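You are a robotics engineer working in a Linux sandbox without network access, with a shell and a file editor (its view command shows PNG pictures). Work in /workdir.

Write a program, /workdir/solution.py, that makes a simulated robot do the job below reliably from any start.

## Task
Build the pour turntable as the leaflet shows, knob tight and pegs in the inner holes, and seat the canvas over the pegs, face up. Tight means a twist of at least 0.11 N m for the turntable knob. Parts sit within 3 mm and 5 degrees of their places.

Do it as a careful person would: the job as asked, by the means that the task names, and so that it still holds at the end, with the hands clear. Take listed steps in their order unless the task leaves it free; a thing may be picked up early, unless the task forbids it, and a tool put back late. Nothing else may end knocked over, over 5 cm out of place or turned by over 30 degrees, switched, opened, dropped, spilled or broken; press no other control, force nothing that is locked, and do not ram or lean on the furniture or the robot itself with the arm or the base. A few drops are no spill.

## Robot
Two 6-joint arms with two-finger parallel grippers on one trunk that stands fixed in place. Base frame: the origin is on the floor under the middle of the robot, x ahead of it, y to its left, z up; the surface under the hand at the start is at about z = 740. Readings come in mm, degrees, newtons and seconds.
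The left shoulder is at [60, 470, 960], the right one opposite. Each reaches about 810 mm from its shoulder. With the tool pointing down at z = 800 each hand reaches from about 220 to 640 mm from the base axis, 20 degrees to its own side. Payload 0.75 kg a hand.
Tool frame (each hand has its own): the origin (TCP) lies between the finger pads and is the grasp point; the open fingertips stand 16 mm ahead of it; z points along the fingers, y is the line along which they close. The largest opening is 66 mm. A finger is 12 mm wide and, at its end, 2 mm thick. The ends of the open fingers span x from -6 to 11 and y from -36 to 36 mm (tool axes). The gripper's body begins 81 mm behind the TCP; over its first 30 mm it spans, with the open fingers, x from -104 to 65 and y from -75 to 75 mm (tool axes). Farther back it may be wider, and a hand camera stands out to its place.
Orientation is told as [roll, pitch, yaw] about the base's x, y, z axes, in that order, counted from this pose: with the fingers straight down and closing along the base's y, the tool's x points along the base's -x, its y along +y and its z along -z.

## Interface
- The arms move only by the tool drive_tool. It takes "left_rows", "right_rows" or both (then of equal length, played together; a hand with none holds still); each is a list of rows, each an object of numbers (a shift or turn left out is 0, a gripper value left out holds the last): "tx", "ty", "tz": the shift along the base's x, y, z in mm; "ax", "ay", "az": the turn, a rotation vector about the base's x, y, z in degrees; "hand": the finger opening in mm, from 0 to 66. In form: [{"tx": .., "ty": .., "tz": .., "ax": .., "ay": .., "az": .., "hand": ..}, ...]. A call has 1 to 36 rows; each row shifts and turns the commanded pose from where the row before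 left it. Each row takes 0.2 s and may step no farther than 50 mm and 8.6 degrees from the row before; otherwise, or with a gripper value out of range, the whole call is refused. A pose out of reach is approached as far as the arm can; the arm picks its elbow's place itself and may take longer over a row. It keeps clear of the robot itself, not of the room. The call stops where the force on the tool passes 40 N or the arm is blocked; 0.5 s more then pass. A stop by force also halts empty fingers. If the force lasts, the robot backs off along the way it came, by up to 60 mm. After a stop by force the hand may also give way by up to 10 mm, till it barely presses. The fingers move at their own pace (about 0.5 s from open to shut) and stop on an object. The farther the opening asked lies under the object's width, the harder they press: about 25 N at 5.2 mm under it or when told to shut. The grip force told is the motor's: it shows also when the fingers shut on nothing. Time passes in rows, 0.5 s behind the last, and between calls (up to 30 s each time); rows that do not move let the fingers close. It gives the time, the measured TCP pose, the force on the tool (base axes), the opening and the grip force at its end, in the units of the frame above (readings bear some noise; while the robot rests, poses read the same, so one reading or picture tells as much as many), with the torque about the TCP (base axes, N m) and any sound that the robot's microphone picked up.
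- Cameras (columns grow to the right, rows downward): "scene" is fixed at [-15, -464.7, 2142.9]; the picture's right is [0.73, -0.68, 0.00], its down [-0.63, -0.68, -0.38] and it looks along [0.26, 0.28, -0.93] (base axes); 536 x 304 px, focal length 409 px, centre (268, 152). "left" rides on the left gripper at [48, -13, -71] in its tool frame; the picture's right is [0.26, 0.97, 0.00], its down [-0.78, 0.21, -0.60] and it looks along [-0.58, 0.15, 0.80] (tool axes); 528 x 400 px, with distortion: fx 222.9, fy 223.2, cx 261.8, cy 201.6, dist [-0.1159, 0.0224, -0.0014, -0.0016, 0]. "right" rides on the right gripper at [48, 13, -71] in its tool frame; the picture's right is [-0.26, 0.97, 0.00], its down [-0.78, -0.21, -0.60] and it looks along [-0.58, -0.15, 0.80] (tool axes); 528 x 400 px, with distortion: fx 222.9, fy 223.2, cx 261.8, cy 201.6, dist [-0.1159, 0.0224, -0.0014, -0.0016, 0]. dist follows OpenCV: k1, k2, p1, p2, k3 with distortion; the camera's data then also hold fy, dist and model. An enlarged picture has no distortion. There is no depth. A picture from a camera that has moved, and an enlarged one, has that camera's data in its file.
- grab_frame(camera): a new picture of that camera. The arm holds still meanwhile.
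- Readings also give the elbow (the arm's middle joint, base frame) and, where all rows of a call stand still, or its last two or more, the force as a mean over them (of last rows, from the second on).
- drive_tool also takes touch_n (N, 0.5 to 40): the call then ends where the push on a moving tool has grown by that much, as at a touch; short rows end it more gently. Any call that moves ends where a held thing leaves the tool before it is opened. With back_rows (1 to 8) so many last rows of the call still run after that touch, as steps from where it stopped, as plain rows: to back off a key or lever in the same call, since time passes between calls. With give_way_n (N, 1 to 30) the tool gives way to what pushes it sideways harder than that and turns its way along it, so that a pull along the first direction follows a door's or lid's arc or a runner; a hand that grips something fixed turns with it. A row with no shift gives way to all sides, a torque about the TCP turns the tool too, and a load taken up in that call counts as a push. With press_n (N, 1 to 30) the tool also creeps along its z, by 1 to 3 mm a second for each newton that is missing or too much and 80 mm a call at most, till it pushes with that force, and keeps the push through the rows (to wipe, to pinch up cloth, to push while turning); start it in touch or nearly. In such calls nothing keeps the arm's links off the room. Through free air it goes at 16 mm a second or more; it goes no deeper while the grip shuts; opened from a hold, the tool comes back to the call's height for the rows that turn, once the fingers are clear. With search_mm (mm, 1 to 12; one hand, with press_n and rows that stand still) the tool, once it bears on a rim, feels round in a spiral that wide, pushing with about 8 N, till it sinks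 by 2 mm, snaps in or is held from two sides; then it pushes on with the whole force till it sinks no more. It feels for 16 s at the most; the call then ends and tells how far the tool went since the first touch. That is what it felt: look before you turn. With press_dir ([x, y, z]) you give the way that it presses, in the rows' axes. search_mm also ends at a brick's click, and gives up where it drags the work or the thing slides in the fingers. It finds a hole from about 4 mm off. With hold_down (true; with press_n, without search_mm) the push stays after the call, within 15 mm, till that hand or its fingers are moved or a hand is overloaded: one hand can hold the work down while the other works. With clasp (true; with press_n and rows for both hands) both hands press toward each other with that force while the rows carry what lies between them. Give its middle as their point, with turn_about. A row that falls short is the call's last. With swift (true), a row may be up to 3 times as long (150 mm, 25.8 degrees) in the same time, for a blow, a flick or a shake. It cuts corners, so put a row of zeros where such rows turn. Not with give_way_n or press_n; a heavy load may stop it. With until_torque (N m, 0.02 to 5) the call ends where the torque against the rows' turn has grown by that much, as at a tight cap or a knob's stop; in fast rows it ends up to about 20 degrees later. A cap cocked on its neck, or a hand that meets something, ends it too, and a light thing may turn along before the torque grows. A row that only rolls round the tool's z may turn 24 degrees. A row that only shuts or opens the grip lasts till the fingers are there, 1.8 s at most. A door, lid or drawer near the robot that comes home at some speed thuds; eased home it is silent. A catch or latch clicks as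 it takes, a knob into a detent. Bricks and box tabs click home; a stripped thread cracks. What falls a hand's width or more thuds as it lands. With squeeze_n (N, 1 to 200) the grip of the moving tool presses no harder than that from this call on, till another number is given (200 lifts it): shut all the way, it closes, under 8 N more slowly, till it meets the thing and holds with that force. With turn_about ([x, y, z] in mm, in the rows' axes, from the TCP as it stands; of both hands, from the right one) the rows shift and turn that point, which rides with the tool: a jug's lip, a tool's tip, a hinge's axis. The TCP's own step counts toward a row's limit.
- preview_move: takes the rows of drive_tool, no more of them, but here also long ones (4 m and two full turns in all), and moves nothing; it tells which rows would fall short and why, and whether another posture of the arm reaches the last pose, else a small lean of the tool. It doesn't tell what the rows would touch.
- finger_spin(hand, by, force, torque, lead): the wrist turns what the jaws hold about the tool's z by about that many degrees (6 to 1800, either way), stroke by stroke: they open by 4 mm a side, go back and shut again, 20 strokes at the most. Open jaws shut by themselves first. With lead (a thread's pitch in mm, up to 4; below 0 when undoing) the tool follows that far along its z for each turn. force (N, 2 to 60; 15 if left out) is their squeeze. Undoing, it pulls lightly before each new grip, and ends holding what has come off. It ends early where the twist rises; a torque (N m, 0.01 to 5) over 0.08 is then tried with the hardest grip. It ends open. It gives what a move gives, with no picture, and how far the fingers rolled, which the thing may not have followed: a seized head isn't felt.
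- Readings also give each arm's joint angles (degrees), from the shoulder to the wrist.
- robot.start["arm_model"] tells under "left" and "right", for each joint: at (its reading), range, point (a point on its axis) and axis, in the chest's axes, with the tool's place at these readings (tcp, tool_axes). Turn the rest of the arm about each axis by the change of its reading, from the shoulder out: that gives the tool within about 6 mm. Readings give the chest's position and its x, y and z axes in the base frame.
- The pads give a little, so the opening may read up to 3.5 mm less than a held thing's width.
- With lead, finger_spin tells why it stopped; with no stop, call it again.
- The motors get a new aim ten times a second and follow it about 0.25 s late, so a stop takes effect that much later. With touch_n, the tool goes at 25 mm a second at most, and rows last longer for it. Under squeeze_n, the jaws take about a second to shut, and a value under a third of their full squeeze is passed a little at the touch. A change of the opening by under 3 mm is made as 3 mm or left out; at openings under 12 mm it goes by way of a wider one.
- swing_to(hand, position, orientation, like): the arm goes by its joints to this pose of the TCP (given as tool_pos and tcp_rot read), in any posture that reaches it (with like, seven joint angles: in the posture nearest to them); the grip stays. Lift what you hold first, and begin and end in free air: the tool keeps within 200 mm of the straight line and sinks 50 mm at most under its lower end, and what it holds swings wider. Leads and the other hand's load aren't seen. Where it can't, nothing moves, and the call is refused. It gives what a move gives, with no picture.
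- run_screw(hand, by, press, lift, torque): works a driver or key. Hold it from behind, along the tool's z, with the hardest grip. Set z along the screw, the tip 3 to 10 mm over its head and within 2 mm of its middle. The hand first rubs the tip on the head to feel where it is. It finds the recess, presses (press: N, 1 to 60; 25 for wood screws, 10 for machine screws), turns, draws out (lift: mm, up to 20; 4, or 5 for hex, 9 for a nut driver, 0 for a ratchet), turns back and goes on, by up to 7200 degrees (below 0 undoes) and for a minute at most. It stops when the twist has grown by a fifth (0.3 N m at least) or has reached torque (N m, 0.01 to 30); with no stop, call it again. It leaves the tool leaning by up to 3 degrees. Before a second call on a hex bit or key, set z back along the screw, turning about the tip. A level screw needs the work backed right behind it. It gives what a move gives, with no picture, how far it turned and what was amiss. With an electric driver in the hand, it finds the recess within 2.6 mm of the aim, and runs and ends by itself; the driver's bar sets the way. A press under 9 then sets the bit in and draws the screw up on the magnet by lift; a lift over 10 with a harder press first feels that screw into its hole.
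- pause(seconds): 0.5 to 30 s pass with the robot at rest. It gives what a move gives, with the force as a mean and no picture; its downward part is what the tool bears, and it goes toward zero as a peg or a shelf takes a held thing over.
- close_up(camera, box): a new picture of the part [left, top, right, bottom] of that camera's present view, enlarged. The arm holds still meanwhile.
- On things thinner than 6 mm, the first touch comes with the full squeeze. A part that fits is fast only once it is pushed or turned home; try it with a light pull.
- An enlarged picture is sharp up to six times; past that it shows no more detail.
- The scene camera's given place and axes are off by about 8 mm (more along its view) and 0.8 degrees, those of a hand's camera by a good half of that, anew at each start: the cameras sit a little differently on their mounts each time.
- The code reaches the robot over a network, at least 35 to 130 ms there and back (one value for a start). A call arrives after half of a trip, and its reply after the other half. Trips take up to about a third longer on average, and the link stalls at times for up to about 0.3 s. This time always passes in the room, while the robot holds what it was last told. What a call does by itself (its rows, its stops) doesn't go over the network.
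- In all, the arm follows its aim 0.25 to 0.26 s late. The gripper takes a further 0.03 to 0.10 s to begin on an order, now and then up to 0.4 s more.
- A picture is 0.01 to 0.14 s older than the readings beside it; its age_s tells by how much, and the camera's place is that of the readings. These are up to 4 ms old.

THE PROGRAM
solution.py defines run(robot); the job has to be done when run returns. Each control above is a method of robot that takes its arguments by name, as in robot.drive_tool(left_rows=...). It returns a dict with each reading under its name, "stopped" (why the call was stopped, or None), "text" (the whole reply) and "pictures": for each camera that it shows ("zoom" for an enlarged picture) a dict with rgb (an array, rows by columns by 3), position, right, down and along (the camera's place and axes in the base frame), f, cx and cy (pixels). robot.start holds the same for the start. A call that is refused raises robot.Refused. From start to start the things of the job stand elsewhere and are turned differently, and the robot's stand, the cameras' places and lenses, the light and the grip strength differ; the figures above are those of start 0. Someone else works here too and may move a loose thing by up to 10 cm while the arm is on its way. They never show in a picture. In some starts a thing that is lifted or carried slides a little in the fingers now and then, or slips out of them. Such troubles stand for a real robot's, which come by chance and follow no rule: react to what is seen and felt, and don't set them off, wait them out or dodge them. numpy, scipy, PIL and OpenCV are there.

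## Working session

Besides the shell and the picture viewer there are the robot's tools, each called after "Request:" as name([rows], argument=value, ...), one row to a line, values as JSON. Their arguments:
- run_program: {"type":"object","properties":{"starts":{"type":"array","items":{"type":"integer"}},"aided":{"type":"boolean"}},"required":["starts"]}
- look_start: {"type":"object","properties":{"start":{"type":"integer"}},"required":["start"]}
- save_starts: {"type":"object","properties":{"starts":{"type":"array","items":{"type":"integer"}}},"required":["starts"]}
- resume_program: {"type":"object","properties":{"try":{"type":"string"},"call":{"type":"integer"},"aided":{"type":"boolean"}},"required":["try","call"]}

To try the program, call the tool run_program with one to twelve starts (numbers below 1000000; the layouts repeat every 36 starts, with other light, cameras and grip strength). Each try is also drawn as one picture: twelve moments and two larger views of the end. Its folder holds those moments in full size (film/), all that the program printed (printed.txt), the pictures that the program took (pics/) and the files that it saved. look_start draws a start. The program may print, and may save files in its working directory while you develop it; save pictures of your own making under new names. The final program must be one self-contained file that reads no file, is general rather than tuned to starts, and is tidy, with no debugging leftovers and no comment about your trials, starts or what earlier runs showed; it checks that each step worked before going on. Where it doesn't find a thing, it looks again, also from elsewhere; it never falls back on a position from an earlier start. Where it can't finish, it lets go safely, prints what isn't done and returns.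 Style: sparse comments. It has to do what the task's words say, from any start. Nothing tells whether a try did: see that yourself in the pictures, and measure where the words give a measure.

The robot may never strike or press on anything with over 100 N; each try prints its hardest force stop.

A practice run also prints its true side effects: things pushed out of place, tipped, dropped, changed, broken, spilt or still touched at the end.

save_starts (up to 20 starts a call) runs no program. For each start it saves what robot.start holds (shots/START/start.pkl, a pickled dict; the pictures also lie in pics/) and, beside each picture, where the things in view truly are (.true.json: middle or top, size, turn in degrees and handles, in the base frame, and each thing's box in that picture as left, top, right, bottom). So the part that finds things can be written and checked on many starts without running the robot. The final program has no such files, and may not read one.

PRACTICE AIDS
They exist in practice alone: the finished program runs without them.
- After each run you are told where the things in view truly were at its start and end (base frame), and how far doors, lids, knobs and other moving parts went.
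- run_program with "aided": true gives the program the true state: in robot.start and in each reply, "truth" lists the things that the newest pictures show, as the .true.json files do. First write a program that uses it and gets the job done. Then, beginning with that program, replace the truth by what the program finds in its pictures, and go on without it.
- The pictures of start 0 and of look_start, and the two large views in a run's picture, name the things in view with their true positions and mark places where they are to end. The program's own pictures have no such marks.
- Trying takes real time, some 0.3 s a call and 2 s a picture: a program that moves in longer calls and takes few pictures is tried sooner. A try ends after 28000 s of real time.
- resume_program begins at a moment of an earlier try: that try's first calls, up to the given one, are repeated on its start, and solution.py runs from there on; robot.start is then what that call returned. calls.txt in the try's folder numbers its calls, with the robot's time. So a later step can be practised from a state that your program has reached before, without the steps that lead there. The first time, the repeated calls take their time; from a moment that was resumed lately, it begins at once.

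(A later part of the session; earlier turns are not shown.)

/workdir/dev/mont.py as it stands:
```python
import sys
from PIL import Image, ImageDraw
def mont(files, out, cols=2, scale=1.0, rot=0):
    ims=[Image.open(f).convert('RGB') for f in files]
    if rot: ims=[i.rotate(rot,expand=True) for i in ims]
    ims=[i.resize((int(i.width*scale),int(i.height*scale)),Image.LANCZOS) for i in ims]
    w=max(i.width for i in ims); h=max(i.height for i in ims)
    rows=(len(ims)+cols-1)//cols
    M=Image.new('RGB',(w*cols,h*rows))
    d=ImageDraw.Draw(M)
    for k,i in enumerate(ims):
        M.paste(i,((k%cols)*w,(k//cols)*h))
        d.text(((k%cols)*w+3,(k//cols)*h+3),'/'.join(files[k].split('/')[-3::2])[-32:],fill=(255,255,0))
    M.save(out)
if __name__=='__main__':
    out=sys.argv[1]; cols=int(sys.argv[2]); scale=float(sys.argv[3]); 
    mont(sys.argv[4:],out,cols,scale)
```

View /tmp/m223.png

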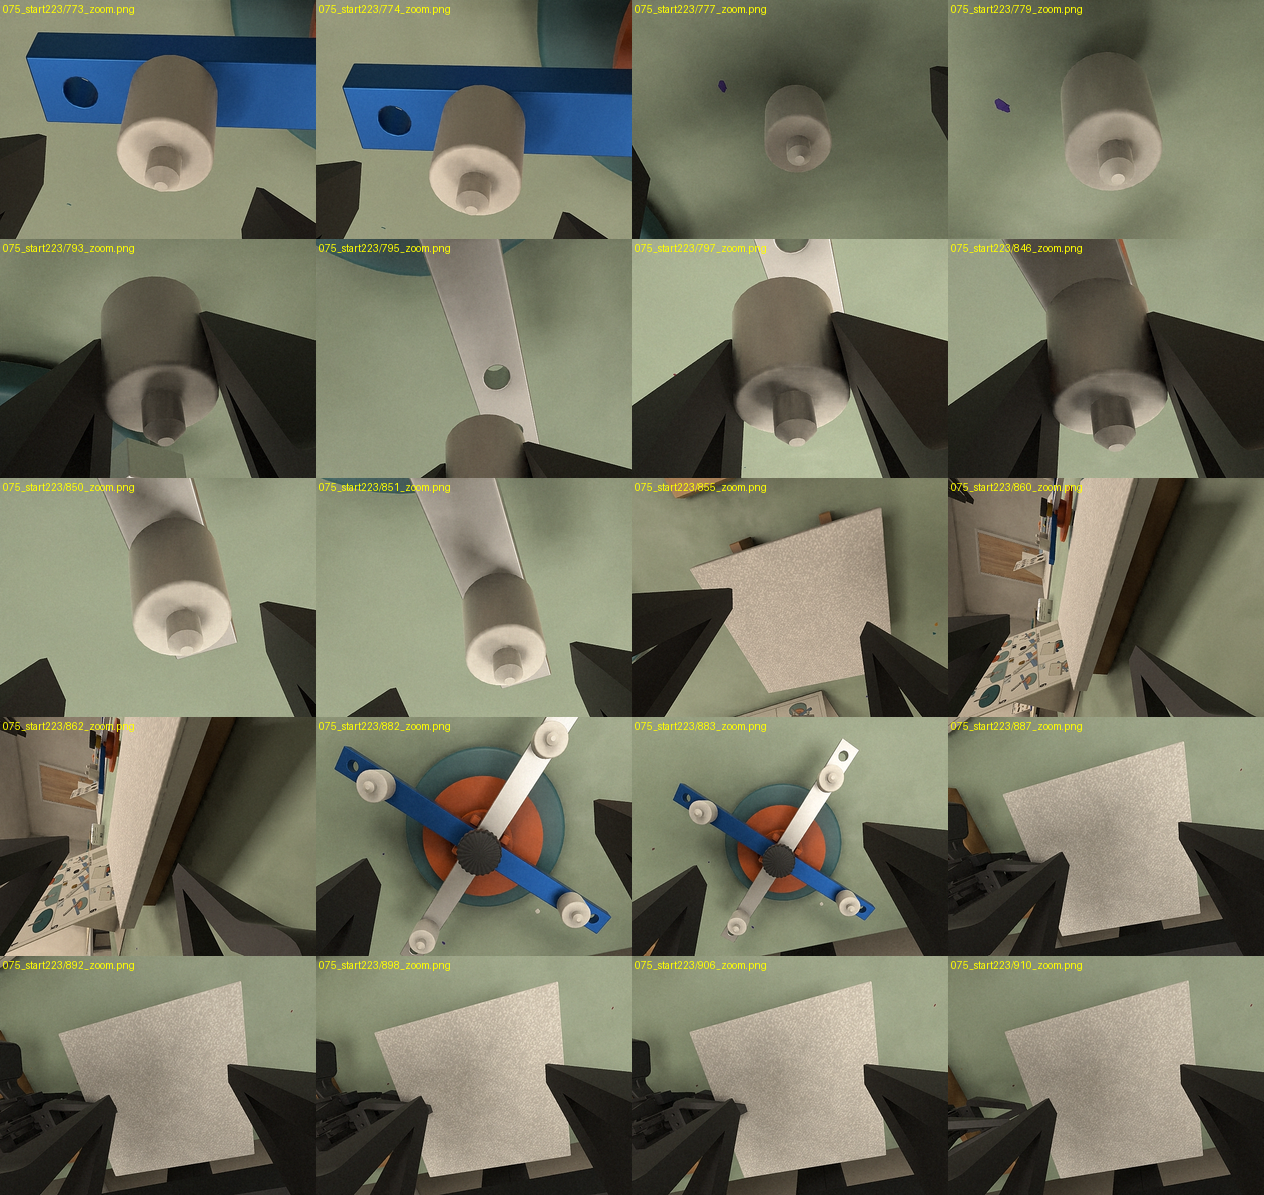

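```bash
cd /workdir && cat > /tmp/pick.py <<'EOF'
import glob, json, sys, numpy as np, cv2
out=[]
for s in range(213,225):
    fs=sorted(glob.glob(f'runs/075_start{s}/pics/*.png'), key=lambda p:int(p.split('/')[-1].split('_')[0]))[-16:]
    best=None
    for f in fs:
        im=cv2.imread(f); h=cv2.cvtColor(im,cv2.COLOR_BGR2HSV)
        o=((h[...,0]<14)&(h[...,1]>150)&(h[...,2]>70)).mean()
        b=((abs(h[...,0].astype(int)-108)<8)&(h[...,1]>150)).mean()
        sc=min(o,b)
        if best is None or sc>best[0]: best=(sc,f)
    out.append(best[1])
print(' '.join(out))
EOF
python dev/mont.py /tmp/m_all.png 3 0.8 $(python /tmp/pick.py)
```

```text
(no output)
```

View /tmp/m_all.png

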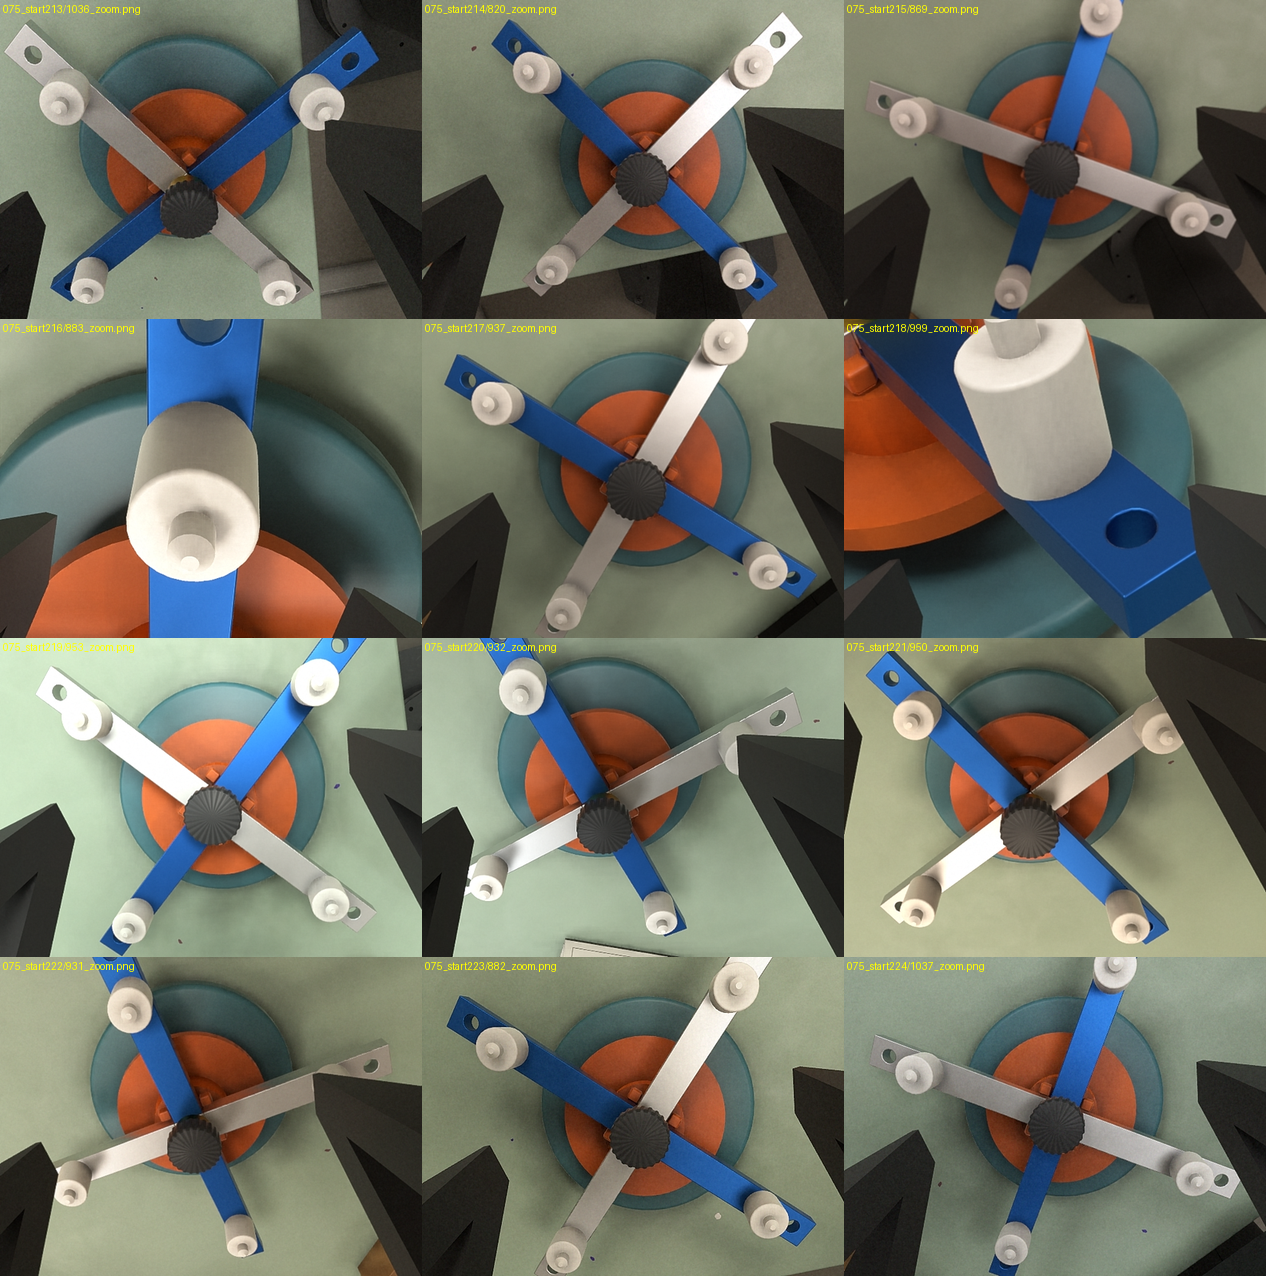

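View /workdir/runs/075_start213/film.png

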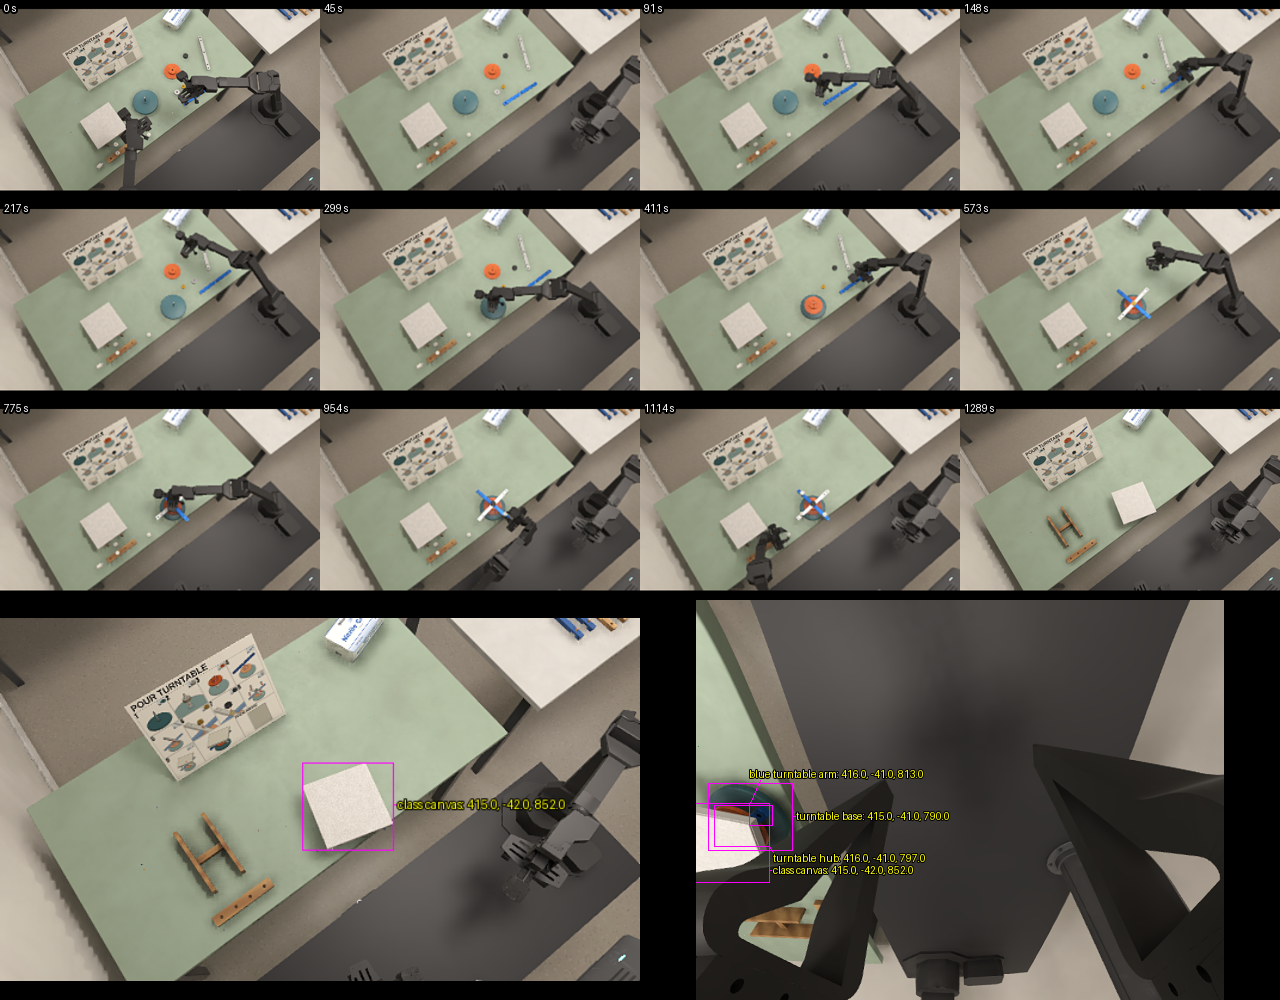

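View /workdir/runs/075_start224/film.png

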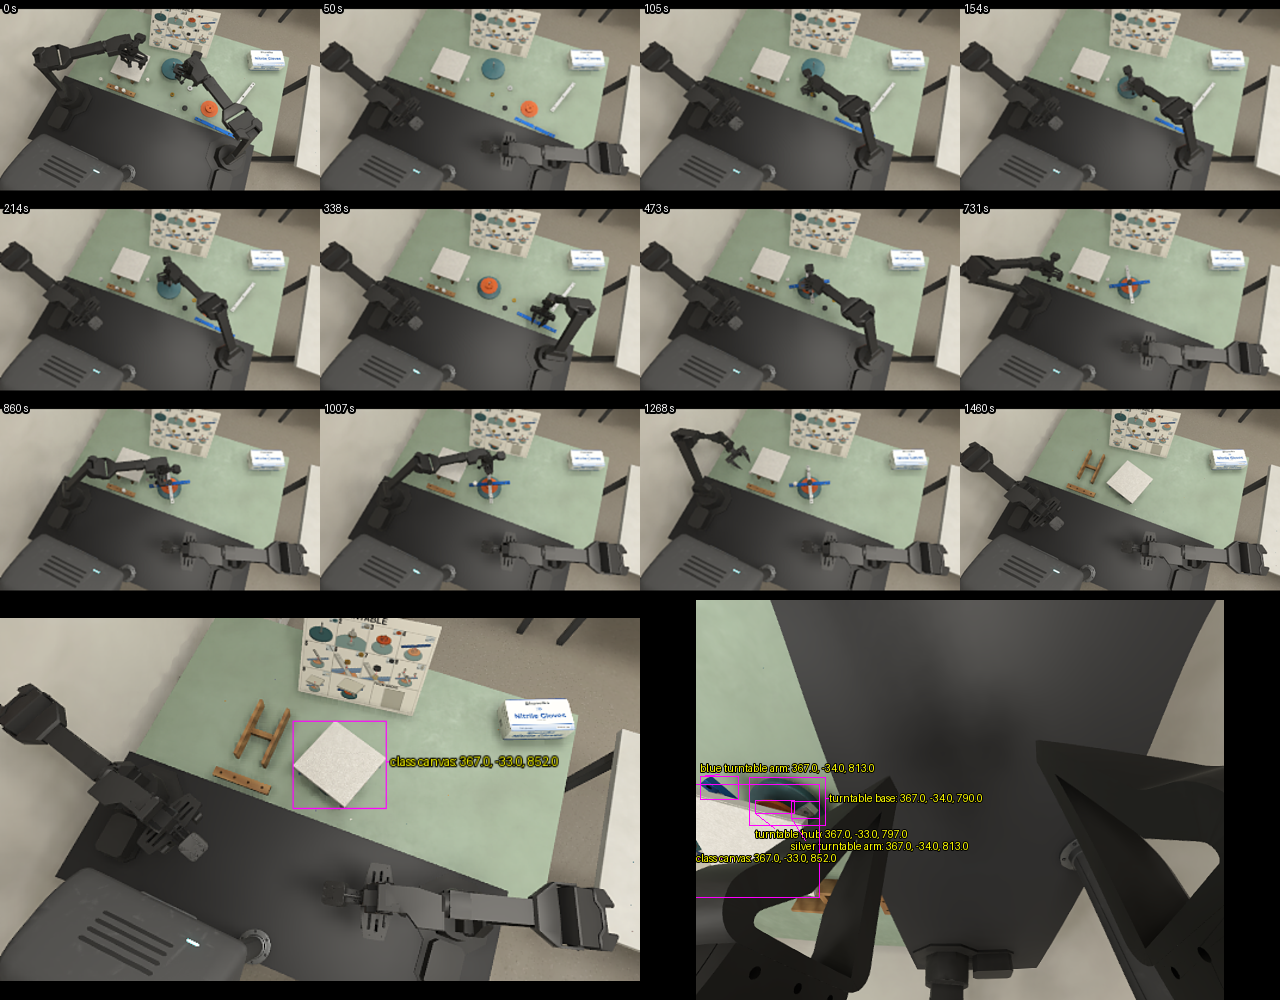

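```bash
cd /workdir && python dev/mont.py /tmp/m_two.png 4 0.6 $(ls runs/075_start216/pics/*.png | sort -t/ -k4 -n | tail -10 | head -6) runs/075_start216/film/01* runs/075_start216/film/11* $(ls runs/075_start218/pics/*.png | sort -t/ -k4 -n | tail -10 | head -6) runs/075_start218/film/01* runs/075_start218/film/11*; echo; grep -n '#' solution.py | head -60; echo; grep -n 'print(' solution.py; grep -n '^import\|^from' solution.py; python -m pyflakes solution.py 2>&1 | head; grep -niE 'trial|debug|start [0-9]|earlier run|todo|imwrite|np\.save|np\.load' solution.py | head; for s in 213 214 215 216 217 218 219 220 221 222 223 224; do cmp -s solution.py runs/075_start$s/solution.py && echo -n "$s same; "; done
```

```text
24:# ---------------------------------------------------------------- poses
95:# ---------------------------------------------------------------- kinematics
140:# ---------------------------------------------------------------- pictures and outline fitting
279:# ---------------------------------------------------------------- shapes
424:    # The robot's platform, with the room that the robot keeps from itself.
429:# A peg with its two ends in full detail: the pin is pointed, the stem is blunt.
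435:# Height at which a thing is pinched, lowest height for the fingertips, and its width there.
438:# The same for the base once that part is on it.
442:# Along a finger: z, x from, x to, thickness.
478:# ---------------------------------------------------------------- finding things on the table
481:# Log red and log blue over green, counted from the table's colour.
484:# Colour, length, width (none if round) and height of what shows from above.
593:            if 'arm' in kind:  # a part of it that does not show lies under something else
624:            self.masks['dark'][self.covered_by(SHAPES[kind], T, 12.0)] = 0  # its shadow
631:# ---------------------------------------------------------------- what is known of the room
651:        self.eye = T[:3, 3] + 2000 * UP  # if the height is wrong, the thing lies on the line to this point
792:# ---------------------------------------------------------------- an arm
796:# How far the shoulder's command has to lead, per N m, when it sinks and when it rises.
803:    # Joint offsets, sag per N m, and the camera's turn and shift on its mount.
820:        self.mount = self.mount @ step(off * (np.abs(off) > spread(0.4, 0.4, 1.3, 1.3)))  # less is the readings' noise
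831:            self.adrift = True  # only a swing tells the commanded pose exactly again
904:                move = np.round(rest() / n, 1)  # the robot takes rows in tenths
964:        if left <= -15:  # the robot has cut rows short
1041:# ---------------------------------------------------------------- looking and moving about
1045:# The room that a hand keeps on its way, before and after it is calibrated.
1202:                fit.share -= held * max(0.7 - fit.count / usual, 0)  # a small part of it would also fit the fingers' edges
1204:                fit.share += -0.1 if on_edge else 0.09 * (thing.kind == 'knob')  # the knob's fluted rim never fits closely
1207:                    fit.share -= 0.5 * (abs(unit(inv(fit.pose)[:3, 3])[2]) < 0.2)  # edge-on, it would fit any straight line
1411:                for old, new in zip(pictures, self.scene_pictures()):  # the arm is darker than what it hides
1499:# ---------------------------------------------------------------- taking and placing
1503:# The length of a push, and how far the hand falls behind when it pushes or drags.
1505:# How far off the middle of its battens the canvas still lies safely.
1834:            thing.cornered = True  # what else can be done comes first, and may free it
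1839:# ---------------------------------------------------------------- building the turntable
1841:# Height of each part's underside on the spindle, and the part that it is lined up with.
1846:# The twist to be read at the knob: twice what counts as tight, and the wrist's friction on top.
1984:        self.tight = False  # if it is dragged by the knob, that may turn
2120:            if norm(gap(aimed, over(goal))[:3]) > 3 * DEG:  # it has slid in the fingers
2131:            if seating or 'arm' in thing.kind and height < enough:  # these can give way in the fingers
2180:        if -knob.local[2, 2] < np.cos(3 * DEG):  # only a turn about the wrist's own axis is true enough for the thread
2293:# ---------------------------------------------------------------- the canvas
2295:# The pegs' shoulders over the arms' undersides; the canvas's height on its way; how far the fingers reach under it.

2480:                print(f'Trying again: {trouble}.')
2511:        print('The turntable is built and the canvas is seated.')
2513:        print(f'Stopped: {trouble}. Not done: {", ".join(name for name, _, _ in steps)}.')
5:import collections
6:import contextlib
7:import functools
8:import itertools
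10:import cv2
11:import numpy as np
12:from scipy.spatial import ConvexHull
13:from scipy.spatial.transform import Rotation
python3.13: No module named pyflakes
266:    trials = []
271:        trials.append((score, shift(*((slid - moved) / picture.f * depth)) @ T))
272:    trials.sort(key=lambda trial: -trial[0])
274:    best = max((Fit(picture, shape, T, expected, prior, hidden, 3 * cell) for _, T in trials[:5]),
213 same; 214 same; 215 same; 216 same; 217 same; 218 same; 219 same; 220 same; 221 same; 222 same; 223 same; 224 same; 
```

View /tmp/m_two.png

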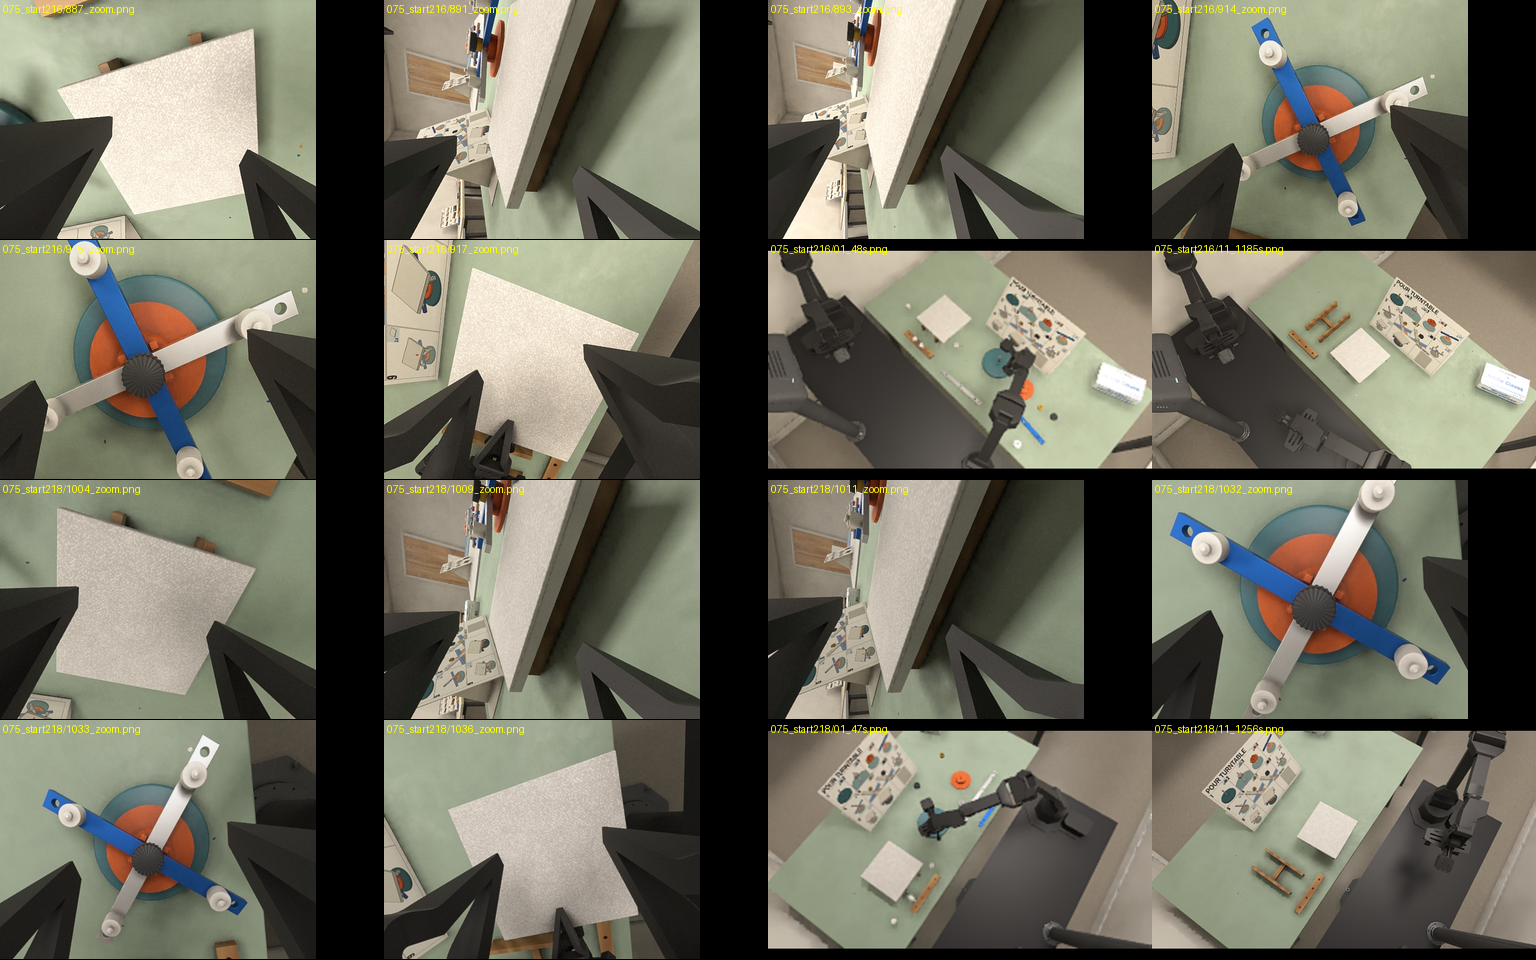

